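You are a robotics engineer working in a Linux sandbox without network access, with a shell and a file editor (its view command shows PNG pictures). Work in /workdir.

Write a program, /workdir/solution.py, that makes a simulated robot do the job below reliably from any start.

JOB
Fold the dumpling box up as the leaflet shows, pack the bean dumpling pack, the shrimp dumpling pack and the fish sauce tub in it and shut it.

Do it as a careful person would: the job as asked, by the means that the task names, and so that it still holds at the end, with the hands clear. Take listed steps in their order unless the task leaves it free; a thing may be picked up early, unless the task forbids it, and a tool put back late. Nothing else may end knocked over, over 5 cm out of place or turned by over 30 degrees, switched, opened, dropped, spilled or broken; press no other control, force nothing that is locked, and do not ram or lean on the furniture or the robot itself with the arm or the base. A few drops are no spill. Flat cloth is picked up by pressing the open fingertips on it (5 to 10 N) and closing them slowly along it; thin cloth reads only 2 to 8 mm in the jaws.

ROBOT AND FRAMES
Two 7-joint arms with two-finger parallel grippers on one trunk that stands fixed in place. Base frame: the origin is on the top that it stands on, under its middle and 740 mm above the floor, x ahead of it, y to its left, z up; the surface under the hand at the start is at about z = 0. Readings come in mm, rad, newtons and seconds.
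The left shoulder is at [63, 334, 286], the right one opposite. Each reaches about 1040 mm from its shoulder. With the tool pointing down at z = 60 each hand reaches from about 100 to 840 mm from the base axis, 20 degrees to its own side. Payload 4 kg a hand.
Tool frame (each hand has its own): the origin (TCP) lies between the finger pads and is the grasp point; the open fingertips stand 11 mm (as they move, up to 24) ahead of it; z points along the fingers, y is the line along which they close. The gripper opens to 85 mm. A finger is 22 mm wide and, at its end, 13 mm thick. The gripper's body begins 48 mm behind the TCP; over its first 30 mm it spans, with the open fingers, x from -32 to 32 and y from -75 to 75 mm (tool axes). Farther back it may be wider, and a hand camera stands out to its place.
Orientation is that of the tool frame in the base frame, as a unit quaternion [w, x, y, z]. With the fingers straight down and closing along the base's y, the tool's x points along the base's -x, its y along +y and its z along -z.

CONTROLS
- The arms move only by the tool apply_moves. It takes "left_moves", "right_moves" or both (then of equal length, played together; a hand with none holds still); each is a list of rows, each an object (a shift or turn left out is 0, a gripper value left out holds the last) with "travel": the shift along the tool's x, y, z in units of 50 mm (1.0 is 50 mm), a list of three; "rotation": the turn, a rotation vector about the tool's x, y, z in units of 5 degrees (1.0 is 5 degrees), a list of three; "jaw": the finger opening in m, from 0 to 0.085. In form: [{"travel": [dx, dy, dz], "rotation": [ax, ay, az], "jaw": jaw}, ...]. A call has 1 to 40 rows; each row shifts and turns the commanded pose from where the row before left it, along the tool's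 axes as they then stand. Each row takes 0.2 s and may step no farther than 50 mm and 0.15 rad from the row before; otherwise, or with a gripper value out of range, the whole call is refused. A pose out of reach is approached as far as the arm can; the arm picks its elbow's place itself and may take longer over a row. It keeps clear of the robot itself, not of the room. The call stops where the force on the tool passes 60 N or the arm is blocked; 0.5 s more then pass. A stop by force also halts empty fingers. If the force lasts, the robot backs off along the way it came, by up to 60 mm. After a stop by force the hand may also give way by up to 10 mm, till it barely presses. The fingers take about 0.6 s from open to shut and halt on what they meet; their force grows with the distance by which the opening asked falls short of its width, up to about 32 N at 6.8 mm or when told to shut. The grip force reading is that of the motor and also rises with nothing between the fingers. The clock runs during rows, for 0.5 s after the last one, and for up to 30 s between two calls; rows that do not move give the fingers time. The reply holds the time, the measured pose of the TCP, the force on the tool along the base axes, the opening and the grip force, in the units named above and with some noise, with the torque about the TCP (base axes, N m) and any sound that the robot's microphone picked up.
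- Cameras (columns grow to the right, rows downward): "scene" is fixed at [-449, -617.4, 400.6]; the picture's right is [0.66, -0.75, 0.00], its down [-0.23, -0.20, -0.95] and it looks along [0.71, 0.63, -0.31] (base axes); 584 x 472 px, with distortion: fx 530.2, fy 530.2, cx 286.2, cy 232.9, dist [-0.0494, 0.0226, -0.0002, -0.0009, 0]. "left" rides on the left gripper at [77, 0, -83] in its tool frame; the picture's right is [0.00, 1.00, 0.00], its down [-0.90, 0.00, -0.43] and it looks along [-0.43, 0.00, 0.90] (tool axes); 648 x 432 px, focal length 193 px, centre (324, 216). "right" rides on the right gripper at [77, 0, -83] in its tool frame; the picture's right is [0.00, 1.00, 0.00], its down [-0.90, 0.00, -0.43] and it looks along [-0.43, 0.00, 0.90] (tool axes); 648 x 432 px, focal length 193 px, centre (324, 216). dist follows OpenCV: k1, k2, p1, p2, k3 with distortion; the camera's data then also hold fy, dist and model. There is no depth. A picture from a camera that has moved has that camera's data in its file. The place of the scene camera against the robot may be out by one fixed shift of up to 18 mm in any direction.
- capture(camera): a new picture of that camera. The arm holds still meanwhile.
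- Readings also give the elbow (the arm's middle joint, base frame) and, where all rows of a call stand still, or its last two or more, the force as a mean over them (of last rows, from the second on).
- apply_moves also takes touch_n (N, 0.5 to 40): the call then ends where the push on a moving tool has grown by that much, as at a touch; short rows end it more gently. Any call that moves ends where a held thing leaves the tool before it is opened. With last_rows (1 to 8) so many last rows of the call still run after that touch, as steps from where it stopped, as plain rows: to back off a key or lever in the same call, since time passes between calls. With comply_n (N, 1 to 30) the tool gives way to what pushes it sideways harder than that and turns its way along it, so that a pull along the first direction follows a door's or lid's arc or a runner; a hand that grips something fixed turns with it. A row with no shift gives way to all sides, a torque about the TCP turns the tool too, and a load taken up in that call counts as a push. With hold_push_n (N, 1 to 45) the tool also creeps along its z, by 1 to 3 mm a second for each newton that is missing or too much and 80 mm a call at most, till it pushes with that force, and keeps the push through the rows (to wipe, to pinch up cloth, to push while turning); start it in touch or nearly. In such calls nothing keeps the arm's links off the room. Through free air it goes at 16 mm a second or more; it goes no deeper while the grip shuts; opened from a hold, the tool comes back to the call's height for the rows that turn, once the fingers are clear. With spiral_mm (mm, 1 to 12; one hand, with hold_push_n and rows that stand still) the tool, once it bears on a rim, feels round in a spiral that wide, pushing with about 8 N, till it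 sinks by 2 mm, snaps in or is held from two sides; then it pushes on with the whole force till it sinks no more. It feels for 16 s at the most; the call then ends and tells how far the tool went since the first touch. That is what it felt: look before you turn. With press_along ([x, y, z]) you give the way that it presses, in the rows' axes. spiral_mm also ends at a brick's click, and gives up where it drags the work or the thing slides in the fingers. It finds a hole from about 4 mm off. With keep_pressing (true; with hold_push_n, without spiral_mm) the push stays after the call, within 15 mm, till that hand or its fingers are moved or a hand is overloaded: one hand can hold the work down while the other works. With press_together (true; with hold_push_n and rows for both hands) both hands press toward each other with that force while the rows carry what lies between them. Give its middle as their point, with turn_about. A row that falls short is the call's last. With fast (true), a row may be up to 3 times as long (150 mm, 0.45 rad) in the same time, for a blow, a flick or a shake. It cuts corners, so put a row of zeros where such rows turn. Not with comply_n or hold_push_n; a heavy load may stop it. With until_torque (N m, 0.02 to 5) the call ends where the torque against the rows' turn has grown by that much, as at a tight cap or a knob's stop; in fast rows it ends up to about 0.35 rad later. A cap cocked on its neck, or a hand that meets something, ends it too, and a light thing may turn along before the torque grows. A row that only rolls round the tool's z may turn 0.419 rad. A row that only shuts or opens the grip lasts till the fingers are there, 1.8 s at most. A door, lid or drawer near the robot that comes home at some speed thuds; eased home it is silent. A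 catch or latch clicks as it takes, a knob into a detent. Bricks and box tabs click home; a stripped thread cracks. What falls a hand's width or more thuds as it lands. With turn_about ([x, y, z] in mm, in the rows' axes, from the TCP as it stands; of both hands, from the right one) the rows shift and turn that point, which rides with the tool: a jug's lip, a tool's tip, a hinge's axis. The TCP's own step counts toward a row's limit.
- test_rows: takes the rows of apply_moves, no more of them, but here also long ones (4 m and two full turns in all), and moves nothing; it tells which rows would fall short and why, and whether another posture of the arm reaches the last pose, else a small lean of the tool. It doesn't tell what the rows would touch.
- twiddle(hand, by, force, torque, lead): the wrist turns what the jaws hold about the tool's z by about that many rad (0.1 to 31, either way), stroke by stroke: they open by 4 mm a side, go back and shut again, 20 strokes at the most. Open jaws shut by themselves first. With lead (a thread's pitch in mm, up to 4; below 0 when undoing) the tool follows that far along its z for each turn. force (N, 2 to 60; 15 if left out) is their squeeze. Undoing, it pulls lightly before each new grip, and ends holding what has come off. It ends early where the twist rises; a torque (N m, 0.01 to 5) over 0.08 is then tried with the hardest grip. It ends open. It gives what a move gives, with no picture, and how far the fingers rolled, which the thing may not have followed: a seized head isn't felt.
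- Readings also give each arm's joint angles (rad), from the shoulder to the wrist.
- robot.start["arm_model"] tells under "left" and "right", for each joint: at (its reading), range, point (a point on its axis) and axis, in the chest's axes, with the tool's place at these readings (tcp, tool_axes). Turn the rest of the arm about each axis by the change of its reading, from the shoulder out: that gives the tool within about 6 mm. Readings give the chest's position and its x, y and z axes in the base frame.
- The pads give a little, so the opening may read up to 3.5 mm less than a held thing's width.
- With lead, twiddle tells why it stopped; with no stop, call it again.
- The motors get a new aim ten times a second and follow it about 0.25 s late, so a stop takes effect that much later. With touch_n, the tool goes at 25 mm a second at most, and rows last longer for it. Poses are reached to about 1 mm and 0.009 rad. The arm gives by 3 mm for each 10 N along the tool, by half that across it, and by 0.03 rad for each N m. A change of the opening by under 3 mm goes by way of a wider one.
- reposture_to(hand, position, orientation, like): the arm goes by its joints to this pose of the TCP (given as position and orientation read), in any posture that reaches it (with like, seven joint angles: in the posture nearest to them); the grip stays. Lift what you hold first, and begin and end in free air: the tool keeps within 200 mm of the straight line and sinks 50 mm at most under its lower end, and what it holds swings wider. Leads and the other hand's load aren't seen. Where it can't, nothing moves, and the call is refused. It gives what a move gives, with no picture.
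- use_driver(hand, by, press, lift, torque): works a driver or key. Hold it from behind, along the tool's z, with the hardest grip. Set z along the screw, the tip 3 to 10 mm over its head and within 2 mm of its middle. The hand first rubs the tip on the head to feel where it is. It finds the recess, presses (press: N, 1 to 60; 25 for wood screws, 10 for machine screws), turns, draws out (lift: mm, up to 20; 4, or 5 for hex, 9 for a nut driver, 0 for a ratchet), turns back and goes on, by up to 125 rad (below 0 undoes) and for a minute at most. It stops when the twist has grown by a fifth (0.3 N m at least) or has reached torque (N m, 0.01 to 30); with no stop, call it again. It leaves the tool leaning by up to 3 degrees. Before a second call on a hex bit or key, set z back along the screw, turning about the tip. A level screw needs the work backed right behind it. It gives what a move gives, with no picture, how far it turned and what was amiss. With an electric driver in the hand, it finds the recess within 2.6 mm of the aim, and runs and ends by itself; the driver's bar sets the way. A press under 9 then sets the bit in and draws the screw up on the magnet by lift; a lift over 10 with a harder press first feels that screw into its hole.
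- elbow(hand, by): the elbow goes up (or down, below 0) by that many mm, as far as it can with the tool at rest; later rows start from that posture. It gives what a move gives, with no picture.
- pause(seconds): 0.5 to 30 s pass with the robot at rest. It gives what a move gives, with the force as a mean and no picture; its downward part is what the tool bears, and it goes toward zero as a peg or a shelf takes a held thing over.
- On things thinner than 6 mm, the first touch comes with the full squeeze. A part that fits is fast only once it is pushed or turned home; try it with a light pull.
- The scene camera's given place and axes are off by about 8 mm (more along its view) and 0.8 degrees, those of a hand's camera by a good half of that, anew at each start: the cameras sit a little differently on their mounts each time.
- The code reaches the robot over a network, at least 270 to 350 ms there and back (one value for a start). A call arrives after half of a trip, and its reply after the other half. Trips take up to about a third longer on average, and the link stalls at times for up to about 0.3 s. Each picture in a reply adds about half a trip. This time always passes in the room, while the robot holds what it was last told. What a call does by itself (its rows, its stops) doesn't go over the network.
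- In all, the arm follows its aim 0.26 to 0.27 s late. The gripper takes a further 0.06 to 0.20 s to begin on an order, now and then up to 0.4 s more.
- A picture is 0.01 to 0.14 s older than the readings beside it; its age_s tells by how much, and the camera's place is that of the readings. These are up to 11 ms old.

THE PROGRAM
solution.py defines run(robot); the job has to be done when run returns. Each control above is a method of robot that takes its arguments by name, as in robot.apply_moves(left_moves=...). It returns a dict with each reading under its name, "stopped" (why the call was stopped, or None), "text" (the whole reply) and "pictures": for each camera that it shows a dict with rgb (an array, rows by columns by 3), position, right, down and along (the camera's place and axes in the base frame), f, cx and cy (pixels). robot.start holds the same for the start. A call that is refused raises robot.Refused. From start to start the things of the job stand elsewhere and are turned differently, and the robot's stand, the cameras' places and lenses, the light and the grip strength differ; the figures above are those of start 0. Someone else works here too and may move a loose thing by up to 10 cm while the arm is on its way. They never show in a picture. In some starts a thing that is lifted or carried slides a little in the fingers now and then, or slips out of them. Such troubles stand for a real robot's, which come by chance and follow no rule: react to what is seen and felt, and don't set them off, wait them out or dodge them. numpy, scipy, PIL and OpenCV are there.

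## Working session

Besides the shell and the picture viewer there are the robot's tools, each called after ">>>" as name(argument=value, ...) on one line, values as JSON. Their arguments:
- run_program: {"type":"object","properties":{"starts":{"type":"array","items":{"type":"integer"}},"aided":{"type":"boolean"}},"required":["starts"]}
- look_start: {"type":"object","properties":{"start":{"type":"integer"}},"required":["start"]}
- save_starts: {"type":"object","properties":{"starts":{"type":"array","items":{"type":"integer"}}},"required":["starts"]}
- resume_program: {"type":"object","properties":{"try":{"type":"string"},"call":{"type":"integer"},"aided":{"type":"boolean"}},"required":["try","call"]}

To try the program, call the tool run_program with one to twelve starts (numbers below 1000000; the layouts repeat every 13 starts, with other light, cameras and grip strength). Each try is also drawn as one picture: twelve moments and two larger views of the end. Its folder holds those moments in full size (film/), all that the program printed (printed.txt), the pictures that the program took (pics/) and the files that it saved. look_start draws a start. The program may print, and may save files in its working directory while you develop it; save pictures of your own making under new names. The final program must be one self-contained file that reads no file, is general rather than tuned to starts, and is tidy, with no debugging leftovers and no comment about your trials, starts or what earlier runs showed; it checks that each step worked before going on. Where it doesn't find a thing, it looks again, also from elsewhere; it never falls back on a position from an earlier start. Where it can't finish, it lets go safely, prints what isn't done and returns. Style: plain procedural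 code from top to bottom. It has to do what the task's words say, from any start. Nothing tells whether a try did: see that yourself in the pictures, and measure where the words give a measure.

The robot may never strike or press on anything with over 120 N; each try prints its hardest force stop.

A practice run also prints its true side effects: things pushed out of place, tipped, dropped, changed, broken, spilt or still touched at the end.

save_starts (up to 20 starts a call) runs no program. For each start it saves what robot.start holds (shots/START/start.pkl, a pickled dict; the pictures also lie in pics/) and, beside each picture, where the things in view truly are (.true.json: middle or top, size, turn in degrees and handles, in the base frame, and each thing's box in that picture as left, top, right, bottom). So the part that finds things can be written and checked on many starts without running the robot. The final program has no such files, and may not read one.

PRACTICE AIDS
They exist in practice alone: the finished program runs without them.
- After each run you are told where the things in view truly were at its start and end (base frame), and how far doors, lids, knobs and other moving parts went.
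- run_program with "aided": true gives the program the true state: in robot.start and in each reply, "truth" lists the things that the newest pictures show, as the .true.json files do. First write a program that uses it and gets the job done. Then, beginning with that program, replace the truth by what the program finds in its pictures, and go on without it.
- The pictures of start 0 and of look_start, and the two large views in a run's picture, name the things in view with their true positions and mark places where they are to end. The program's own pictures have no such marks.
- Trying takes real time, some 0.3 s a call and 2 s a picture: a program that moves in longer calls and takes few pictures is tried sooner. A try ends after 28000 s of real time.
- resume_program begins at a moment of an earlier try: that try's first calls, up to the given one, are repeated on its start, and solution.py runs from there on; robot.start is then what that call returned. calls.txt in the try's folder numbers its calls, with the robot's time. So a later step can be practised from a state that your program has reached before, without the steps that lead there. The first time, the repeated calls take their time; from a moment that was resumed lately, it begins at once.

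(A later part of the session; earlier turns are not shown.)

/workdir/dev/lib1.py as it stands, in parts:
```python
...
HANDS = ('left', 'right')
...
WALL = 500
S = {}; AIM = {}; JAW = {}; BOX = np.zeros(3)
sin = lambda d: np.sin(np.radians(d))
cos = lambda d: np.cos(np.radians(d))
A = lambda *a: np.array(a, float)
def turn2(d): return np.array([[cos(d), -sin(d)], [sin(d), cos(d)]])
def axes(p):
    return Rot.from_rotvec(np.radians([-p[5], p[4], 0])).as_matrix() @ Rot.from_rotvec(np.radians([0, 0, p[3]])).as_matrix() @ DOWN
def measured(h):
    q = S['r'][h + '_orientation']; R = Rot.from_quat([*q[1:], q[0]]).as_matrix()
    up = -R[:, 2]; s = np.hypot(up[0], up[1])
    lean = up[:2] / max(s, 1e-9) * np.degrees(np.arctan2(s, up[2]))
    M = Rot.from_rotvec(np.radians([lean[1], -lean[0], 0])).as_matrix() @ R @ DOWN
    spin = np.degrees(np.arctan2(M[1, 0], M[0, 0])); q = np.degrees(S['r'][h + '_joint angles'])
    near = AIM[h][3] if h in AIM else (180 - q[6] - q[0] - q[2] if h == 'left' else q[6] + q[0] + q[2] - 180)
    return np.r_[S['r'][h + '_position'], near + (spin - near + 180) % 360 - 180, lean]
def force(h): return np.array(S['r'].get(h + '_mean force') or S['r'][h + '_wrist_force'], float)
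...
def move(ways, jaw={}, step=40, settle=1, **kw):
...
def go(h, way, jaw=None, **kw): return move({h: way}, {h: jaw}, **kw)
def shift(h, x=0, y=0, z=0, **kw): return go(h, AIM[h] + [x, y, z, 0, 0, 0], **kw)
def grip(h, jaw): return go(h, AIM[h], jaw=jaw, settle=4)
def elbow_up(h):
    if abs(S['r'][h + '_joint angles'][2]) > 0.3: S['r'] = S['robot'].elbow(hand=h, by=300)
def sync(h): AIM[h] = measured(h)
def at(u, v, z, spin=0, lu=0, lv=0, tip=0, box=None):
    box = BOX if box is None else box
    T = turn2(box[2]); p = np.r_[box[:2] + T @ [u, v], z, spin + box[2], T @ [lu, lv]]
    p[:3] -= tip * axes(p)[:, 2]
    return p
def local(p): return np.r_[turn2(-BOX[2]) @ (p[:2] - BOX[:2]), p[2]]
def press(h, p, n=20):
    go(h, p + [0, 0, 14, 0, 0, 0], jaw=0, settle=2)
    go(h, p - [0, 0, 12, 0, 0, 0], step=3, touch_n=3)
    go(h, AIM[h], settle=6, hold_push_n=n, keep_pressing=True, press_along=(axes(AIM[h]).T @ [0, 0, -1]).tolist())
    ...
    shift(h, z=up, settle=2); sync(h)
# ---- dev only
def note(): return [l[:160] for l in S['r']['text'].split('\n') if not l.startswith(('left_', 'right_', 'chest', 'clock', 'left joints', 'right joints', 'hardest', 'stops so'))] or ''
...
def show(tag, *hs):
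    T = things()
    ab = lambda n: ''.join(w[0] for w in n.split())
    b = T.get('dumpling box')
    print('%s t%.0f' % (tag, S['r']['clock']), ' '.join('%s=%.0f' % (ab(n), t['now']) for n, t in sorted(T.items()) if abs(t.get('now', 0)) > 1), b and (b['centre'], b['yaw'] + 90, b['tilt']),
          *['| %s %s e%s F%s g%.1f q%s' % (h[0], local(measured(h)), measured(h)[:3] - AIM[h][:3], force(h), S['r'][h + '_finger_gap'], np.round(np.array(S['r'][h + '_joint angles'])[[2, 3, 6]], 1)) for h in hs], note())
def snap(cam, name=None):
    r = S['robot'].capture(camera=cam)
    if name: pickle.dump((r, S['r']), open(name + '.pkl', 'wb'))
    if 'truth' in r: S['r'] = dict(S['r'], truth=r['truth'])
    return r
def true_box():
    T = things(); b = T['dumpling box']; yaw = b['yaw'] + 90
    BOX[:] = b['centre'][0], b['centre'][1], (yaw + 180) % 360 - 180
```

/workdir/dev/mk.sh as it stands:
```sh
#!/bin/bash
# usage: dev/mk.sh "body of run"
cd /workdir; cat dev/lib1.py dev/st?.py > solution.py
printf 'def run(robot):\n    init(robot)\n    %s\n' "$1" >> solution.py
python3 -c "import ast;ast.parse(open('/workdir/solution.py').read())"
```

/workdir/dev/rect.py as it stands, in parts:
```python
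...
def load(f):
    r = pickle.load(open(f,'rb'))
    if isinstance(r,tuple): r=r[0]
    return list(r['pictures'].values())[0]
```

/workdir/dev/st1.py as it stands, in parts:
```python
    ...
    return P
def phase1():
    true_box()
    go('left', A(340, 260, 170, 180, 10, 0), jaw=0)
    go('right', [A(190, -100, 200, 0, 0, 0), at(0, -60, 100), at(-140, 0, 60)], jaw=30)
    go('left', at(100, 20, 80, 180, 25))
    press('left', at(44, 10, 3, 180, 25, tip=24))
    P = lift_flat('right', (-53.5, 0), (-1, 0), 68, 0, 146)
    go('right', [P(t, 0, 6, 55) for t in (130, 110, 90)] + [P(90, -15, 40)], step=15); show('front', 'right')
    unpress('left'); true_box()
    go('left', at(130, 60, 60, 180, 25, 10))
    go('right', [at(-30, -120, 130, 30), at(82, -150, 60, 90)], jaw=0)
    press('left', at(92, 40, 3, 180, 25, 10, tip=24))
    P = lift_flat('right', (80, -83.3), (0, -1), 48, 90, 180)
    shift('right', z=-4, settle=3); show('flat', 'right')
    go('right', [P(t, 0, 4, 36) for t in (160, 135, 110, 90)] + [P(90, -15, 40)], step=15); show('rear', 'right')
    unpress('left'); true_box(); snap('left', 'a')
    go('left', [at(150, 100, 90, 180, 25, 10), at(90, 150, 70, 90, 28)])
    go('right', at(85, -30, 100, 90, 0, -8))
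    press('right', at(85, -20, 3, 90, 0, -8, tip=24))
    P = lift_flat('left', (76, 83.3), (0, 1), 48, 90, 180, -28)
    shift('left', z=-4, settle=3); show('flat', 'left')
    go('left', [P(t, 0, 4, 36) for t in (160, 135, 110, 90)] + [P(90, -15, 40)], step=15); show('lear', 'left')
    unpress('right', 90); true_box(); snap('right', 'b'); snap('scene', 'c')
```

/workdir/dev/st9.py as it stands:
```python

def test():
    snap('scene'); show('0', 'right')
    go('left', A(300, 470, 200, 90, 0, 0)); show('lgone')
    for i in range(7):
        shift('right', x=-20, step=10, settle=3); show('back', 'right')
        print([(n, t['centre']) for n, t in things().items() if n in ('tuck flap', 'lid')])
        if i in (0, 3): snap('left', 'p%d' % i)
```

View /workdir/runs/018_start0/film.png

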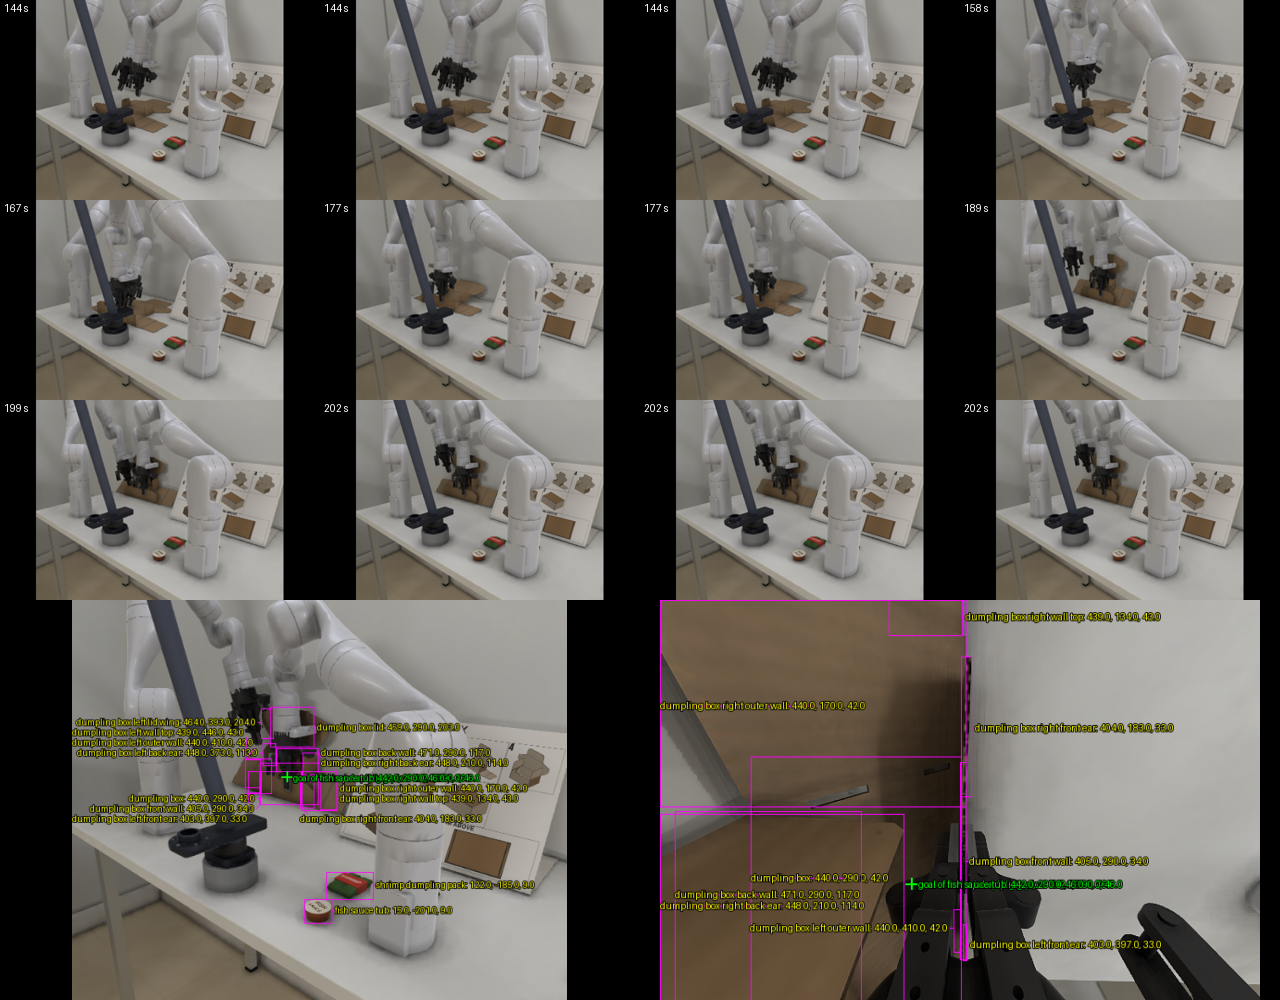

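```bash
cd /workdir
rm dev/st9.py
python3 - <<'EOF'
s=open('dev/st1.py').read()
s=s.replace("at(-30, -120, 130, 30), at(82, -150, 60, 90)","at(-30, -120, 130, -60), at(60, -140, 130, -270), at(82, -150, 60, -270)").replace("(0, -1), 48, 90, 180)","(0, -1), 48, -270, 180)").replace("100, 90, 0, -8","100, -270, 0, -8").replace("3, 90, 0, -8","3, -270, 0, -8")
s=s.replace("at(90, 150, 70, 90, 28)","at(90, 150, 70, 90, 22)").replace("180, -28)","180, -22)").replace("; snap('left', 'a')","").replace("; snap('right', 'b'); snap('scene', 'c')","")
s=s.replace("def phase1():","""def drag(goal):
    go('left', A(370, 380, 200, 180, 0, 0), jaw=0)
    go('right', A(220, -60, 200, -90, 0, 0), jaw=85); snap('right')
    for i in range(4):
        true_box(); e = goal - BOX
        if np.hypot(*e[:2]) < 4 and abs(e[2]) < 1.5: break
        go('right', [at(90, 0, 70, -180)], settle=1); go('right', at(90, 0, 22, -180), settle=2)
        go('right', at(90, 0, 0, -180), step=2, touch_n=2); shift('right', z=-1.5, settle=2); show('on', 'right')
        z = AIM['right'][2]
        go('right', at(90, 0, z, -180, box=goal), step=16, settle=2); show('drag', 'right')
        shift('right', z=20); sync('right')
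    shift('right', z=80)
def phase1():""")
s=s.replace("    go('left', A(340, 260, 170, 180, 10, 0), jaw=0)\n    go('right', [A(190, -100, 200, 0, 0, 0), at(0, -60, 100), at(-140, 0, 60)], jaw=30)","    go('right', [at(0, -60, 100), at(-140, 0, 60)], jaw=30)\n    go('left', A(340, 260, 170, 180, 10, 0), jaw=0)")
open('dev/st1.py','w').write(s)
s=open('dev/lib1.py').read()
s=s.replace("S['r'] = S['robot'].elbow(hand=h, by=300)","S['r'] = S['robot'].elbow(hand=h, by=300); sync(h)").replace("l[:160]","l[:70]")
open('dev/lib1.py','w').write(s)
EOF
cat > dev/st2.py <<'EOF'

def phase2(Y=300):
    true_box()
    go('left', [at(100, 110, 130, 180, 20), at(40, 60, 150, 270, 28)], jaw=85)
    go('right', [at(90, -70, 120, -180, 15), at(112, -80, 74, -180, 28)], jaw=30)
    go('right', at(91, -81.5, 32, -180, 28), settle=2); grip('right', 0); show('ear', 'right'); true_box()
    go('left', at(-20, 45, 105, 270, 30)); go('left', at(-47, 45, 52, 270, 30), settle=2)
    go('left', at(-53.5 + 56 * sin(30), 45, 1 + 56 * cos(30), 270, 30), jaw=0, settle=5); show('pinch', 'left'); true_box()
    b0 = BOX.copy(); L, R = [], []
    for a in np.arange(5, 76, 5):
        b = A(min(WALL - 62 - 235 * cos(a), b0[0] + 4 * a), b0[1] + (Y - b0[1]) * np.clip((a - 15) / 50, 0, 1), b0[2] * max(0, 1 - a / 40))
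        q = turn2(a) @ A(37.5, 31) + [53.5, 1]
        lean = 30 * np.clip((WALL - 62 - 235 * cos(75) - b[0]) / (WALL - 62 - 235 * cos(75) - b0[0]), 0, 1)
        R.append(at(q[0], -81.5, q[1], -180, 28 - a, box=b)); L.append(at(-53.5 + 56 * sin(lean), 45, 1 + 56 * cos(lean), 270, lean, box=b))
    for i, j in ((0, 5), (5, 10), (10, 15)):
        move({'left': L[i:j], 'right': R[i:j]}, step=10); show('carry', 'left', 'right')
    BOX[:] = b
    grip('right', 25); show('open')
    go('right', [at(q[0] - 45, -85, q[1] + 60, -180, -40), at(-110, -130, 160, -180, -15)]); show('away', 'right')
    BOX[0] = WALL - 53.5 - 12
    go('left', at(-53.5, 45, 57, 270), step=8); show('near', 'left')
    go('left', at(-30, 45, 57, 270), step=2, touch_n=6); show('home', 'left'); snap('right', 'a'); snap('scene', 'b')
EOF
dev/mk.sh "drag(A(185, 140, 3)); phase1(); phase2()"
```

```text
(no output)
```

>>> run_program(starts=[4], aided=true)

```text
start 4: the program ran to its end; ended at 162 s after 64 calls; force stops 0; side effects: none; picture: runs/020_start4/film.png
truly, at the start (base frame, mm): dumpling box middle [51.0, 160.0, 1.0], turned -54.0 degrees; bean dumpling pack middle [43.0, -212.0, 9.0], turned 77.0 degrees; dumpling box inside top [54.0, 162.0, 2.0], turned -54.0 degrees; shrimp dumpling pack middle [182.0, -133.0, 9.0], turned -177.0 degrees; fish sauce tub middle [148.0, -301.0, 9.0], turned 4.0 degrees; leaflet middle [362.0, -221.0, 133.0], turned -85.0 degrees; dumpling box right lid wing middle [253.0, 178.0, 1.0], turned to 0.0 degrees (shut 90.0, open 0.0); cross slat middle [169.0, -585.0, 15.0], turned 0.0 degrees; dumpling box right back ear middle [183.0, 123.0, 1.0], turned to 0.0 degrees (shut 90.0, open 0.0); dumpling box right inner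 wall middle [163.0, 4.0, 1.0], turned to 0.0 degrees (shut 90.0, open 0.0); dumpling box right wall top middle [142.0, 33.0, 1.0], turned to 0.0 degrees (shut 90.0, open 0.0); dumpling box right outer wall middle [121.0, 62.0, 1.0], turned to -0.0 degrees (shut 90.0, open 0.0); cross slat middle [169.0, -641.0, 15.0], turned 0.0 degrees; dumpling box lid middle [192.0, 261.0, 1.0], turned to -0.0 degrees (shut 90.0, open 0.0); dumpling box tuck flap middle [259.0, 310.0, 1.0], turned to -0.0 degrees (shut 90.0, open 0.0); dumpling box back wall middle [122.0, 211.0, 1.0], turned to -0.0 degrees (shut 90.0, open 0.0)
truly, at the end (base frame, mm): dumpling box middle [187.0, 136.0, 1.0], turned -86.0 degrees; bean dumpling pack middle [43.0, -212.0, 9.0], turned 77.0 degrees; dumpling box inside top [191.0, 137.0, 2.0], turned -86.0 degrees; shrimp dumpling pack middle [182.0, -133.0, 9.0], turned -177.0 degrees; fish sauce tub middle [148.0, -301.0, 9.0], turned 4.0 degrees; dumpling box back wall middle [275.0, 143.0, 1.0], turned to -0.0 degrees (shut 90.0, open 0.0); dumpling box left back ear middle [264.0, 250.0, 1.0], turned to 0.2 degrees (shut 90.0, open 0.0); dumpling box lid middle [361.0, 150.0, 1.0], turned to 0.1 degrees (shut 90.0, open 0.0); dumpling box left lid wing middle [353.0, 253.0, 1.0], turned to 0.2 degrees (shut 90.0, open 0.0); dumpling box right back ear middle [281.0, 36.0, 1.0], turned to 0.1 degrees (shut 90.0, open 0.0); dumpling box left outer wall middle [178.0, 256.0, 1.0], turned to 0.0 degrees (shut 90.0, open 0.0); dumpling box right outer wall middle [197.0, 17.0, 1.0], turned to 0.0 degrees (shut 90.0, open 0.0); dumpling box right lid wing middle [369.0, 47.0, 1.0], turned to 0.1 degrees (shut 90.0, open 0.0); dumpling box right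 wall top middle [199.0, -20.0, 1.0], turned to -0.0 degrees (shut 90.0, open 0.0); dumpling box left wall top middle [175.0, 292.0, 1.0], turned to -0.0 degrees (shut 90.0, open 0.0); dumpling box right front ear middle [134.0, 25.0, 32.0], turned to -0.7 degrees (shut 90.0, open 0.0)
truly, parts that move: dumpling box right lid wing turns from 90 (shut) to 0 (open) degrees: 0 at the start, 0 to 0.1 on the way, 0.1 at the end; dumpling box right back ear turns from 90 (shut) to 0 (open) degrees: 0 at the start, 0 to 0.1 on the way, 0.1 at the end; dumpling box right inner wall turns from 90 (shut) to 0 (open) degrees: 0 at the start, 0 to 0 on the way, -0 at the end; dumpling box right wall top turns from 90 (shut) to 0 (open) degrees: 0 at the start, 0 to 0 on the way, -0 at the end; dumpling box right outer wall turns from 90 (shut) to 0 (open) degrees: -0 at the start, -0 to 0.1 on the way, 0 at the end; dumpling box lid turns from 90 (shut) to 0 (open) degrees: -0 at the start, -0 to 0.1 on the way, 0.1 at the end; dumpling box tuck flap turns from 90 (shut) to 0 (open) degrees: -0 at the start, -0 to -0 on the way, 0 at the end; dumpling box back wall turns from 90 (shut) to 0 (open) degrees: -0 at the start, -0 to 0.1 on the way, -0 at the end
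 1.0], 6.0, 0) | r [93.9 -1.9 12.7] e[-0.3  1.2  1.3] F[-1.2  0.4  4. ] g85.5 q[-2.4  1.6 -0.5] 
on t54  ([184.0, 138.0, 1.0], 6.0, 0) | r [90.3  0.9 12.8] e[ 0.4 -0.4  1.4] F[-1.   0.8  2.4] g85.5 q[-2.4  1.6 -0.4] 
drag t55  ([185.0, 137.0, 1.0], 4.0, 0) | r [92.2 -3.3 12.7] e[ 0.1 -0.3  1.3] F[-0.4  0.8  3.9] g85.5 q[-2.4  1.6 -0.5] 
 edge 5.1 0.0 t82  ([185.0, 137.0, 1.0], 4.0, 0) | r [-131.6   -0.2   23.6] e[-3.1 -0.4  0.8] F[-5.  -1.   2.9] g29.5 q[-2.7  1.8  2.1] 
 edge 7.8 -2.7 t84  ([186.0, 137.0, 1.0], 4.0, 0) | r [-131.4   -0.2   23.6] e[-5.6 -0.6  0.8] F[-7.7 -1.8  3.2] g29.5 q[-2.7  1.8  2.1] 
 s1 t89 fw=30 ([187.0, 137.0, 1.0], 5.0, 0) | r [-121.6   -0.8   57.1] e[-4.8 -1.2  0.3] F[-6.6 -1.5  1.9] g29.5 q[-2.7  1.8  2.1] 
 rest t92 fw=10 ([187.0, 137.0, 1.0], 5.0, 0) 
 s2 t98 fw=63 ([187.0, 136.0, 1.0], 4.0, 0) | r [-93.7   0.   73.2] e[-1.  -0.   0.7] F[-3.1 -0.4  1.3] g29.5 q[-2.6  1.8  2.2] 
 over t103 fw=145 lfe=-13 rfe=-13 ([187.0, 136.0, 1.0], 4.0, 0) | r [-21.4   0.2  54. ] e[-2.   0.1  1.7] F[-4.8 -1.3  3.5] g29.5 q[-2.7  1.7  2.3] 
front t106 fw=76 ([187.0, 136.0, 1.0], 4.0, 0) | r [-76.2  -0.8 131.2] e[ 0.6 -0.7  0.4] F[-0.9 -0.3 -0.3] g29.5 q[-2.6  1.7  2.1] 
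 edge -0.3 0.0 t131  ([187.0, 136.0, 1.0], 4.0, 0) | r [  79.4 -137.4   35.9] e[-0.7  0.9  0.6] F[0.3 0.3 0.1] g0.1 q[-1.9  2.  -1.4] 
 edge 0.3 -3.0 t133  ([187.0, 136.0, 1.0], 4.0, 0) | r [  80.1 -133.8   35.3] e[-0.   1.5 -0. ] F[ 0.1 -0.3  0.2] g0.1 q[-1.9  2.  -1.4] 
 edge -0.1 -6.0 t135  ([187.0, 136.0, 1.0], 4.0, 0) | r [  79.5 -130.8   35.4] e[-0.6  1.5  0.1] F[0.  0.1 0. ] g0.1 q[-1.9  2.  -1.4] 
 edge -0.0 -9.0 t137  ([187.0, 136.0, 1.0], 4.0, 0) | r [  79.1 -128.    35.8] e[-1.   1.2  0.5] F[-0.1  0.  -0.4] g0.1 q[-1.9  2.  -1.4] 
 s1 t142  ([187.0, 136.0, 1.0], 4.0, 0) | r [  78.8 -118.9   59.5] e[-1.3  0.9  0.2] F[-1.  -0.4  0.2] g0.1 q[-1.9  1.9 -1.5] 
 rest t144  ([187.0, 136.0, 1.0], 4.0, 0) 
 s2 t150  ([187.0, 136.0, 1.0], 4.0, 0) | r [  78.9 -101.5   71.1] e[-1.2  1.8  0.7] F[-0.5 -0.1 -0.7] g0.1 q[-1.9  1.9 -1.6] 
 over t155 fw=76 ([187.0, 136.0, 1.0], 4.0, 0) | r [ 78.8 -44.8  37.1] e[-1.3  1.4  0.8] F[-0.   0.  -0.1] g0.1 q[-2.   1.7 -1.7] 
flat t157 fw=76 ([187.0, 136.0, 1.0], 4.0, 0) | r [ 79.  -44.8  33.3] e[-1.1  1.4  1. ] F[-0.2 -0.4 -0.1] g0.1 q[-2.   1.7 -1.7] 
rear t160  ([187.0, 136.0, 1.0], 4.0, 0) | r [ 79.5 -95.9 124. ] e[-0.6  1.4  0.7] F[ 0.4  0.3 -0.3] g0.1 q[-1.8  1.8 -1.6] 
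WRIST left [266.3 291.9  70.   94.   21.9   1.5] x 456 d 331..405
```

```bash
cd /workdir && head -7 runs/020_start4/printed.txt | cut -c1-200; python3 - <<'EOF'
import pickle
for s in range(13):
    st=pickle.load(open(f'shots/{s}/start.pkl','rb'))
    print(s,[round(x,1) for x in st['left_joint angles']],[round(x) for x in st['left_elbow']],[round(x,1) for x in st['right_joint angles']],[round(x) for x in st['right_elbow']], st['left_orientation'],st['right_orientation'])
EOF
```

```text
on t23  ([51.0, 160.0, 1.0], 36.0, 0) | r [90.1  0.2 12.7] e[0.1 0.1 1.2] F[ 0.1 -0.9  2.3] g85.5 q[-2.6  1.5 -0.3] 
drag t26  ([144.0, 156.0, 1.0], 16.0, 0) | r [ 172.7 -144.8   12.7] e[ 0.9 -0.3  1.2] F[-1.2  0.5  3.4] g85.5 q[-2.4  1.6 -0.5] 
on t34  ([144.0, 156.0, 1.0], 16.0, 0) | r [90.   0.9 12.7] e[0.1 0.3 1.3] F[ 0.1 -0.3  1.8] g85.5 q[-2.5  1.5 -0.4] 
drag t36  ([181.0, 139.0, 1.0], 6.0, 0) | r [122.9 -47.3  12.8] e[ 0.3 -0.3  1.4] F[-0.7  1.1  3. ] g85.5 q[-2.4  1.6 -0.5] 
on t44  ([181.0, 138.0, 1.0], 6.0, 0) | r [89.7  0.8 12.8] e[0.  0.2 1.4] F[-0.4 -1.1  3.5] g85.5 q[-2.4  1.6 -0.4] 
drag t46  ([183.0, 138.0, 1.0], 6.0, 0) | r [93.9 -1.9 12.7] e[-0.3  1.2  1.3] F[-1.2  0.4  4. ] g85.5 q[-2.4  1.6 -0.5] 
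on t54  ([184.0, 138.0, 1.0], 6.0, 0) | r [90.3  0.9 12.8] e[ 0.4 -0.4  1.4] F[-1.   0.8  2.4] g85.5 q[-2.4  1.6 -0.4] 
0 [0.6, 0.3, -0.2, 1.6, 0.1, 1.2, 2.3] [176, 254, 684] [1.9, -0.6, 1.2, 1.8, 0.5, 1.6, 2.3] [151, -535, 642] [0.0, 0.0, 1.0, 0.0] [0.0, 0.0, 1.0, 0.0]
1 [-0.1, 0.3, -0.7, 1.7, 0.2, 1.2, 2.5] [188, 348, 687] [-0.7, 0.4, -1.5, 1.6, 0.4, 1.5, 2.3] [188, -447, 669] [0.0, 0.0, 1.0, 0.0] [0.001, 0.0, 1.0, 0.0]
2 [0.3, 0.0, -0.2, 1.9, 0.0, 1.2, 2.7] [64, 334, 708] [0.3, 0.2, -0.4, 1.6, 0.1, 1.4, 2.4] [127, -312, 699] [0.0, 0.0, 1.0, 0.0] [0.0, 0.0, 1.0, 0.0]
3 [0.1, 0.2, 0.6, 1.7, -0.1, 1.3, -2.6] [156, 325, 697] [0.8, 0.4, -0.0, 1.4, 0.0, 1.3, 2.3] [176, -214, 672] [0.0, 0.0, 1.0, 0.0] [0.0, 0.0, 1.0, 0.0]
4 [0.4, 0.3, -0.4, 1.4, 0.1, 1.4, 2.3] [174, 286, 691] [-1.8, -0.6, -1.2, 2.0, -0.5, 1.4, -2.3] [109, -104, 636] [0.0, 0.0, 1.0, -0.001] [0.001, 0.0, 1.0, 0.0]
5 [0.6, 0.3, -0.2, 1.6, 0.0, 1.2, 2.4] [162, 265, 687] [2.1, -0.6, 1.3, 1.8, 0.5, 1.5, 2.2] [186, -509, 647] [0.0, 0.0, 1.0, 0.0] [0.0, 0.0, 1.0, 0.0]
6 [0.3, 0.2, -0.4, 1.6, 0.1, 1.4, 2.4] [128, 314, 702] [-0.8, 0.3, -1.4, 1.6, 0.3, 1.5, 2.5] [141, -433, 687] [0.0, 0.0, 1.0, 0.0] [0.0, 0.0, 1.0, 0.0]
7 [-0.0, 0.3, -0.6, 1.6, 0.2, 1.3, 2.5] [181, 344, 692] [-0.1, 0.3, -0.8, 1.5, 0.2, 1.4, 2.5] [188, -357, 684] [0.0, 0.0, 1.0, 0.0] [0.0, 0.0, 1.0, 0.0]
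8 [-0.1, 0.2, -0.5, 1.6, 0.1, 1.4, 2.7] [124, 345, 702] [-0.1, 0.3, -0.8, 1.5, 0.2, 1.4, 2.5] [184, -354, 685] [0.0, 0.0, 1.0, 0.0] [0.0, 0.0, 1.0, 0.0]
9 [-0.1, 0.2, -0.5, 1.6, 0.1, 1.4, 2.7] [128, 349, 699] [-0.6, 0.4, -1.3, 1.6, 0.4, 1.5, 2.4] [188, -428, 674] [0.0, 0.0, 1.0, 0.0] [0.001, 0.001, 1.0, 0.001]
10 [0.3, 0.2, -0.4, 1.6, 0.1, 1.4, 2.5] [125, 313, 702] [-0.6, 0.4, -1.3, 1.6, 0.3, 1.4, 2.5] [169, -416, 681] [0.0, 0.0, 1.0, 0.0] [0.0, 0.0, 1.0, 0.0]
11 [1.0, 0.4, 1.4, 1.7, -0.4, 1.4, -2.7] [150, 204, 677] [0.6, 0.3, -0.1, 1.6, 0.0, 1.2, 2.4] [171, -257, 686] [0.0, 0.0, 1.0, 0.0] [0.0, 0.0, 1.0, 0.0]
12 [0.4, 0.2, -0.3, 1.5, 0.1, 1.4, 2.4] [147, 298, 697] [-0.7, 0.4, -1.5, 1.6, 0.5, 1.5, 2.3] [185, -458, 667] [0.0, 0.0, 1.0, 0.0] [0.001, 0.0, 1.0, 0.0]
```

```bash
cd /workdir && python3 - <<'EOF'
s=open('dev/lib1.py').read()
s=s.replace("(180 - q[6] - q[0] - q[2] if h == 'left' else q[6] + q[0] + q[2] - 180)","(180 - q[6] - q[0] + q[2] if h == 'left' else q[6] + q[0] - q[2] - 180)")
a=s.index("def press(h"); b=s.index("# ---- dev only")
s=s[:a]+'''def posture(h, p):
    side = 1 if h == 'left' else -1
    w = p[:3] - 310 * axes(p)[:, 2] - [60, 330 * side, 286]; az = np.degrees(np.arctan2(w[1], w[0]))
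    like = [-side * np.radians(az), 0.4, 0, 1.8, 0, 0.9, np.pi - side * np.radians(p[3] - az)]
    q = Rot.from_matrix(axes(p)).as_quat()
    S['r'] = S['robot'].reposture_to(hand=h, position=p[:3].tolist(), orientation=[q[3], *q[:3]], like=like)
    AIM[h] = p.copy(); sync(h)
def bear(h, d, n, first=0, most=8):
    d = np.r_[d, 0, 0, 0]; k = 3.0 if abs(d[2]) > 0.5 else 1.7; gone = 0; s = first
    for _ in range(6):
        go(h, AIM[h] + d * s, step=5, settle=3); gone += s
        f = -force(h) @ d[:3]
        if abs(f - n) < 0.5 + 0.2 * n or gone >= most: break
        s = min(np.clip((n - f) / k, -4, 4) + (0.7 if f < 0.8 else 0), most - gone)
    return f
def press(h, p, n=20):
    go(h, p + [0, 0, 12, 0, 0, 0], jaw=0, settle=2); sync(h)
    go(h, p, step=6, settle=0); bear(h, A(0, 0, -1), n, n / 3, 14)
def unpress(h, up=30):
    shift(h, z=up, settle=2); sync(h)
def easy(p):
    while np.linalg.norm(p[:3] - 310 * axes(p)[:, 2] - [60, 330, 286]) < 290: p = p + [0, 0, 0, 0, 1, 0]
    return p
'''+s[b:]
open('dev/lib1.py','w').write(s)
EOF
cat > dev/st1.py <<'EOF'

def lift_flat(h, hinge, out, length, spin, last, lean=0):
    hinge, out = A(*hinge), A(*out); side = A(-out[1], out[0]) * lean; z = abs(11 * sin(lean)) * 1.1; extra = 0
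    def P(th, push=0, dz=0, r=length): return at(*(hinge + out * (r * cos(th) + 11 - push + extra)), z + r * sin(th) + dz, spin, *side, tip=24)
    go(h, P(0, -7, 10), settle=2); sync(h); go(h, P(0, -7), step=5, settle=0)
    f = bear(h, A(0, 0, -1), 2.5, 0.5); z += AIM[h][2] - P(0)[2]
    go(h, P(0, 0), step=4, settle=0)
    d = np.r_[-turn2(BOX[2]) @ out, 0]; f2 = bear(h, d, 7.5, 3.5, 10); extra = -(AIM[h] - P(0, 4))[:3] @ d
    show(' edge %.1f %.1f z%.1f x%.1f' % (f, f2, z, extra), h)
    go(h, [P(t, 4) for t in range(5, 31, 5)], step=6); show(' s1')
    go(h, [P(30, -15), P(0, -8, 1), P(8, 3, -0.11 * length)], step=10, settle=0)
    go(h, [P(t, 3, -0.135 * length) for t in range(10, 65, 5)], step=6); show(' s2', h)
    go(h, [P(t, 0, 1, 0.75 * length) for t in np.linspace(80, last, 9)], step=8, settle=2); show(' over', h)
    return P
def start():
    for h in HANDS:
        p = AIM[h].copy(); p[0] = 330; p[2] = 300
        p[1] = min(p[1], -120) if h == 'right' else p[1]
        go(h, p)
    posture('right', A(260, -100, 280, -180, 0, 0)); posture('left', A(350, 330, 260, 180, 0, 0)); show('start', 'left', 'right')
def drag(goal):
    go('right', A(220, 60, 200, -180, 0, 0), jaw=85); snap('right'); snap('scene')
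    for i in range(4):
        true_box(); e = goal - BOX
        if np.hypot(*e[:2]) < 6 and abs(e[2]) < 2: break
        go('right', at(90, 0, 30, -180), settle=2); sync('right')
        go('right', at(90, 0, 13, -180), step=6, settle=0); bear('right', A(0, 0, -1), 3, 1)
        go('right', at(90, 0, AIM['right'][2], -180, box=goal + 0.15 * e), step=25, settle=2); show('drag', 'right')
        unpress('right', 20)
    shift('right', z=80)
def phase1():
    true_box()
    posture('right', at(-20, -40, 130, 0))
    go('right', at(-140, 0, 70), jaw=30)
    go('left', at(100, 20, 80, 180, 20), jaw=0)
    press('left', at(46, 10, 6, 180, 25, tip=24))
    P = lift_flat('right', (-53.5, 0), (-1, 0), 68, 0, 146)
    go('right', [P(t, 0, 6, 55) for t in (130, 110, 90)] + [P(90, -15, 40)], step=15); show('front', 'right')
    unpress('left'); true_box()
    go('left', at(110, 60, 60, 180, 20, 10))
    go('right', at(0, -120, 150, 0)); posture('right', at(60, -140, 150, -270)); go('right', at(82, -150, 60, -270), jaw=0)
    press('left', at(92, 40, 6, 180, 20, 10, tip=24))
    P = lift_flat('right', (80, -83.3), (0, -1), 48, -270, 180)
    go('right', [P(t, 0, 4, 36) for t in (160, 135, 110, 90)] + [P(90, -15, 40)], step=15); show('rear', 'right')
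    unpress('left', 70); true_box()
    go('left', [at(95, 150, 100, 90, 20), at(90, 150, 60, 90, 20)])
    go('right', at(85, -30, 100, -270, 0, -8))
    press('right', at(85, -20, 3, -270, 0, -8, tip=24))
    P = lift_flat('left', (76, 83.3), (0, 1), 48, 90, 180, -20)
    go('left', [P(t, 0, 4, 36) for t in (160, 135, 110, 90)] + [P(90, -15, 40)], step=15); show('lear', 'left')
    unpress('right', 90); true_box()
EOF
sed -i 's/\[at(100, 110, 130, 180, 20), at(40, 60, 150, 270, 28)\]/[at(90, 110, 130, 180, 15), at(30, 70, 150, 270, 24)]/' dev/st2.py
dev/mk.sh "start(); drag(A(185, 140, 3)); phase1(); phase2()"
```

```text
(no output)
```

>>> run_program(starts=[4], aided=true)

```text
start 4: the program ran to its end; ended at 194 s after 87 calls; force stops 1, the hardest at 69 N; side effects: order box back is still touched; order box left back ear is still touched; picture: runs/021_start4/film.png
truly, at the start (base frame, mm): dumpling box middle [51.0, 160.0, 1.0], turned -54.0 degrees; bean dumpling pack middle [43.0, -212.0, 9.0], turned 77.0 degrees; dumpling box inside top [54.0, 162.0, 2.0], turned -54.0 degrees; shrimp dumpling pack middle [182.0, -133.0, 9.0], turned -177.0 degrees; fish sauce tub middle [148.0, -301.0, 9.0], turned 4.0 degrees; leaflet middle [362.0, -221.0, 133.0], turned -85.0 degrees; dumpling box right lid wing middle [253.0, 178.0, 1.0], turned to 0.0 degrees (shut 90.0, open 0.0); cross slat middle [169.0, -585.0, 15.0], turned 0.0 degrees; dumpling box right back ear middle [183.0, 123.0, 1.0], turned to 0.0 degrees (shut 90.0, open 0.0); dumpling box right inner wall middle [163.0, 4.0, 1.0], turned to 0.0 degrees (shut 90.0, open 0.0); dumpling box right wall top middle [142.0, 33.0, 1.0], turned to 0.0 degrees (shut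 90.0, open 0.0); dumpling box right outer wall middle [121.0, 62.0, 1.0], turned to -0.0 degrees (shut 90.0, open 0.0); cross slat middle [169.0, -641.0, 15.0], turned 0.0 degrees; dumpling box lid middle [192.0, 261.0, 1.0], turned to -0.0 degrees (shut 90.0, open 0.0); dumpling box tuck flap middle [259.0, 310.0, 1.0], turned to -0.0 degrees (shut 90.0, open 0.0); dumpling box back wall middle [122.0, 211.0, 1.0], turned to -0.0 degrees (shut 90.0, open 0.0)
truly, at the end (base frame, mm): dumpling box middle [169.0, 105.0, 1.0], turned -83.0 degrees; bean dumpling pack middle [43.0, -212.0, 9.0], turned 77.0 degrees; dumpling box inside top [173.0, 105.0, 2.0], turned -83.0 degrees; shrimp dumpling pack middle [182.0, -150.0, 9.0], turned -171.0 degrees; fish sauce tub middle [148.0, -301.0, 9.0], turned 4.0 degrees; dumpling box left back ear middle [246.0, 178.0, 13.0], turned to 149.1 degrees (shut 90.0, open 0.0); dumpling box back wall middle [255.0, 116.0, 1.0], turned to -0.0 degrees (shut 90.0, open 0.0); dumpling box right back ear middle [264.0, 34.0, 25.0], turned to 92.6 degrees (shut 90.0, open 0.0); dumpling box lid middle [341.0, 127.0, 1.0], turned to 0.0 degrees (shut 90.0, open 0.0); dumpling box left lid wing middle [329.0, 229.0, 1.0], turned to 0.2 degrees (shut 90.0, open 0.0); dumpling box left outer wall middle [154.0, 224.0, 1.0], turned to 0.0 degrees (shut 90.0, open 0.0); dumpling box right lid wing middle [354.0, 24.0, 1.0], turned to 0.4 degrees (shut 90.0, open 0.0); dumpling box right outer wall middle [184.0, -14.0, 1.0], turned to 0.0 degrees (shut 90.0, open 0.0); dumpling box left wall top middle [149.0, 260.0, 1.0], turned to -0.0 degrees (shut 90.0, open 0.0); dumpling box front wall middle [107.0, 97.0, 33.0], turned to 74.8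 degrees (shut 90.0, open 0.0); dumpling box left front ear middle [93.0, 203.0, 32.0], turned to -1.0 degrees (shut 90.0, open 0.0)
truly, parts that move: dumpling box right lid wing turns from 90 (shut) to 0 (open) degrees: 0 at the start, 0 to 0.4 on the way, 0.4 at the end; dumpling box right back ear turns from 90 (shut) to 0 (open) degrees: 0 at the start, 0 to 172 on the way, 92.6 at the end; dumpling box right inner wall turns from 90 (shut) to 0 (open) degrees: 0 at the start, 0 to 0.1 on the way, 0 at the end; dumpling box right wall top turns from 90 (shut) to 0 (open) degrees: 0 at the start, 0 to 0.1 on the way, 0 at the end; dumpling box right outer wall turns from 90 (shut) to 0 (open) degrees: -0 at the start, -0 to 0.1 on the way, 0 at the end; dumpling box lid turns from 90 (shut) to 0 (open) degrees: -0 at the start, -0 to 0.1 on the way, 0 at the end; dumpling box tuck flap turns from 90 (shut) to 0 (open) degrees: -0 at the start, -0 to 0.3 on the way, 0.2 at the end; dumpling box back wall turns from 90 (shut) to 0 (open) degrees: -0 at the start, -0 to 3.2 on the way, -0 at the end
0. 0.] F[-0.1 -0.4 -0.5] g85.2 q[-0.1  2.   0. ] | r [ 260.3 -100.4  280.4] e[ 0.1 -0.1  0. ] F[ 0.9 -0.2  0.3] g85.5 q[-0.4  1.9 -0.9] 
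drag t31  ([160.0, 171.0, 1.0], 12.0, 0) | r [ 182.2 -163.5   12.2] e[-0.5  0.9  1.8] F[-1.5  0.7  5.9] g86.1 q[-0.4  1.6 -1.5] 
drag t41  ([186.0, 138.0, 1.0], 6.0, 0) | r [108.9 -57.5  12.7] e[-0.2 -0.5  2.2] F[-0.3  0.   2.9] g85.4 q[-0.4  1.6 -1.5] 
drag t51  ([185.0, 137.0, 1.0], 5.0, 0) | r [89.7 -2.7 12.7] e[0.7 0.4 1.1] F[1.  0.7 2.6] g85.4 q[-0.4  1.6 -1.4] 
drag t60  ([185.0, 136.0, 1.0], 5.0, 0) | r [90.5  0.3 12.7] e[0.2 0.5 1.4] F[ 0.1 -0.1  3. ] g85.4 q[-0.4  1.6 -1.4] 
 edge 2.1 5.6 z-2.0 x0.5 t92  ([185.0, 136.0, 1.0], 5.0, 0) | r [-132.7   -0.3   23.5] e[-3.7 -0.7  1.5] F[-5.6 -0.5  3.3] g29.9 q[-0.   1.8  1.7] 
 s1 t95 bw=3 fw=20 ([185.0, 136.0, 4.0], 5.0, 3) 
 s2 t100 fw=62 ([185.0, 136.0, 1.0], 5.0, 0) | r [-96.3  -0.4  72.2] e[-0.3 -0.4  0.5] F[-2.1  0.1  1. ] g29.6 q[0.  1.8 1.7] 
 over t104 fw=145 lfe=-6 rfe=-6 ([185.0, 136.0, 1.0], 5.0, 0) | r [-24.2   0.6  53.3] e[-1.6  0.5  1.8] F[-4.9 -2.   4.9] g29.6 q[-0.   1.7  1.9] 
front t107 fw=75 ([185.0, 136.0, 1.0], 5.0, 1) | r [-78.8  -0.7 129.8] e[ 1.3 -0.6 -0.2] F[0.4 0.  0.2] g29.6 q[-0.   1.7  1.8] 
 edge 2.5 6.6 z-0.5 x0.5 t141  ([185.0, 136.0, 1.0], 5.0, 0) | r [  80.4 -143.5   24. ] e[ 0.8 -4.6  0.5] F[ 0.7 -6.6  7.2] g0.0 q[ 0.1  2.  -2.3] 
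 s1 t143 rbe=26 ([185.0, 136.0, 1.0], 5.0, 0) 
 s2 t149 rbe=64 ([185.0, 136.0, 1.0], 5.0, 0) | r [  80.8 -116.8   57.3] e[ 0.9 -0.9 -1.3] F[-0.1 -0.3  0.1] g0.0 q[ 0.1  1.9 -2.4] 
 over t152 rbe=172 ([185.0, 136.0, 1.0], 5.0, 0) | r [ 80.2 -61.1  29.8] e[ 0.4 -2.3  5.3] F[-2.1 -6.8 15.4] g0.0 q[ 0.1  1.8 -2.4] 
rear t155 rbe=93 ([185.0, 136.0, 1.0], 5.0, 0) | r [  80.  -111.4  110.7] e[ 0.1 -1.6 -0.8] F[ 0.6 -0.3  0.2] g0.0 q[ 0.2  1.9 -2.4] 
 edge 3.3 9.2 z2.1 x0.9 t182 fw=75 rbe=93 ([185.0, 136.0, 1.0], 5.0, 0) | l [ 85.2 143.   25. ] e[0.6 3.9 0.4] F[0.3 9.3 3. ] g0.0 q[-0.6  2.3  0.8] 
 s1 t185 fw=75 lbe=29 rbe=93 ([185.0, 136.0, 1.0], 5.0, 0) 
 s2 t190 fw=75 lbe=64 rbe=93 ([185.0, 136.0, 1.0], 5.0, 0) | l [ 85.  116.9  59. ] e[ 0.7  0.8 -0.7] F[-0.1 -0.1  0.3] g0.0 q[-0.7  2.3  0.8] 
STOP {'left': array([263.7, 202.3,  25.6,  95. ,  19.9,   1.7])} stopped in row 11 (left hand): the force on the tool passed its limit at 69 N (the readings are from after the stop) (hand on the other arm); the commanded pose is now the measured one ['stopped in row 11 (left hand): the force on the tool passed its limit ']
```

```bash
cd /workdir && cat > dev/dry.py <<'EOF'
"""dry run: python3 dev/dry.py "body" -> prints moves with small clearance"""
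import sys, glob, inspect
exec(open('/workdir/dev/lib1.py').read())
for f in sorted(glob.glob('/workdir/dev/st?.py')): exec(compile(open(f).read(), f[-6:], 'exec'))
def boxes(j):
    a = 24 - 13 * (j / 85) ** 2.3
    return [(-11, 11, j/2+13, a-38, a), (-14, 14, j/2+30, -48, a-38), (-20, 20, 63+12*j/85, -95, -48), (35, 97, 20, -115, -68), (0, 78, 46, -195, -160)]
CYL = [(38, -150, -72), (45, -345, -150)]
def cloud(j):
    P = []
    for x0, x1, y, z0, z1 in boxes(j):
        P += [(x, yy, z) for x in np.linspace(x0, x1, 4) for yy in np.linspace(-y, y, 9) for z in np.linspace(z0, z1, 4)]
    for r, z0, z1 in CYL: P += [(r*cos(t), r*sin(t), z) for t in range(0, 360, 20) for z in np.arange(z0, z1+1, 19.5)]
    return np.array(P)
def dist(P, j):
    D = []
    for x0, x1, y, z0, z1 in boxes(j):
        q = np.abs(P - [(x0+x1)/2, 0, (z0+z1)/2]) - [(x1-x0)/2, y, (z1-z0)/2]; D.append(np.linalg.norm(np.maximum(q, 0), axis=1) + np.minimum(q.max(1), 0))
    for r, z0, z1 in CYL:
        q = np.c_[np.hypot(P[:, 0], P[:, 1]) - r, np.abs(P[:, 2] - (z0+z1)/2) - (z1-z0)/2]; D.append(np.linalg.norm(np.maximum(q, 0), axis=1) + np.minimum(q.max(1), 0))
    return np.min(D)
LEAF = [285, -18]; LIM = 12
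def check(poses):
    out = {}; W = {h: cloud(JAW[h]) @ axes(p).T + p[:3] for h, p in poses.items()}
    out['hands'] = dist((W['left'] - poses['right'][:3]) @ axes(poses['right']), JAW['right'])
    for h, P in W.items():
        p = poses[h]; side = 1 if h == 'left' else -1
        out[h[0]+'-wall'] = WALL - P[:, 0].max()
        out[h[0]+'-col'] = (np.hypot(P[:, 0] - 60, P[:, 1] - 330) - 50).min()
        out[h[0]+'-mast'] = np.maximum(np.hypot(np.maximum(P[:, 0] - 30, 0), P[:, 1]) - 40, P[:, 2] - 120).min()
        out[h[0]+'-leaf'] = np.max([P[:, 1] - LEAF[1], (LEAF[0] + P[:, 2] * 0.577 - P[:, 0]) * 0.866, P[:, 2] - 265], axis=0).min()
        w = p[:3] - 310 * axes(p)[:, 2] - [60, 330 * side, 286]; az = np.degrees(np.arctan2(w[1], w[0]))
        out[h[0]+'-near'] = np.linalg.norm(w) - 260; out[h[0]+'-far'] = 735 - np.linalg.norm(w)
        out[h[0]+'-j7'] = 190 - abs(side * (p[3] - az) - 180)
        out[h[0]+'-tab'] = P[:, 2].min() + 18
    return out
def move(ways, jaw={}, step=40, settle=1, **kw):
    ways = {h: np.vstack([AIM[h], w]) for h, w in ways.items()}; worst = {}
    for h in ways:
        if jaw.get(h) is not None: JAW[h] = jaw[h]
    for i in range(len(next(iter(ways.values()))) - 1):
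        for t in (0.25, 0.5, 0.75, 1):
            for h, w in ways.items(): AIM[h] = w[i] + t * (w[i+1] - w[i])
            for k, v in check(AIM).items():
                if k == 'hands' or k[0] in [h[0] for h in ways]: worst[k] = min(worst.get(k, 1e9), v)
    bad = {k: round(v) for k, v in worst.items() if v < LIM}
    if bad: print([f'{f.filename}:{f.lineno}' for f in inspect.stack() if f.filename.startswith('st')][::-1], bad)
    return {'stopped': None}
def posture(h, p): go(h, p)
def bear(h, d, n, first=0, most=8): go(h, AIM[h] + np.r_[d, 0, 0, 0] * min(first, 3)); return n
def nop(*a, **k): pass
show = snap = true_box = sync = elbow_up = nop
def force(h): return np.zeros(3)
AIM.update(left=A(350, 330, 260, 180, 0, 0), right=A(260, -100, 280, -180, 0, 0)); JAW.update(left=0, right=85)
exec(sys.argv[1])
EOF
sed -i "s/at(46, 10, 6, 180, 25, tip=24)/at(28, 10, 6, 180, 25, tip=24)/; s/at(95, 150, 100, 90, 20), at(90, 150, 60, 90, 20)/at(95, 150, 100, 270, 20), at(90, 150, 60, 270, 20)/; s/48, 90, 180, -20/48, 270, 180, -20/; s/at(85, -30, 100, -270, 0, -8)/at(85, -35, 100, -270, 0, -8)/; s/at(85, -20, 3, -270, 0, -8/at(85, -30, 3, -270, 0, -8/" dev/st1.py
python3 dev/dry.py "BOX[:]=185,136,5; phase1(); phase2()"
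```

```text
['st1.py:41'] {'r-leaf': 3}
['st1.py:43', 'st1.py:5'] {'r-leaf': -2}
['st1.py:43', 'st1.py:5'] {'r-leaf': -2}
['st1.py:43', 'st1.py:6'] {'r-leaf': -2}
['st1.py:43', 'st1.py:7'] {'r-leaf': 0}
['st1.py:43', 'st1.py:8'] {'r-leaf': 4}
['st1.py:43', 'st1.py:10'] {'r-leaf': 6}
['st1.py:43', 'st1.py:11'] {'r-leaf': -5}
['st1.py:43', 'st1.py:12'] {'r-leaf': 6}
['st2.py:5'] {'r-wall': -4}
['st2.py:6'] {'r-wall': 1}
['st2.py:7'] {'l-near': 10}
```

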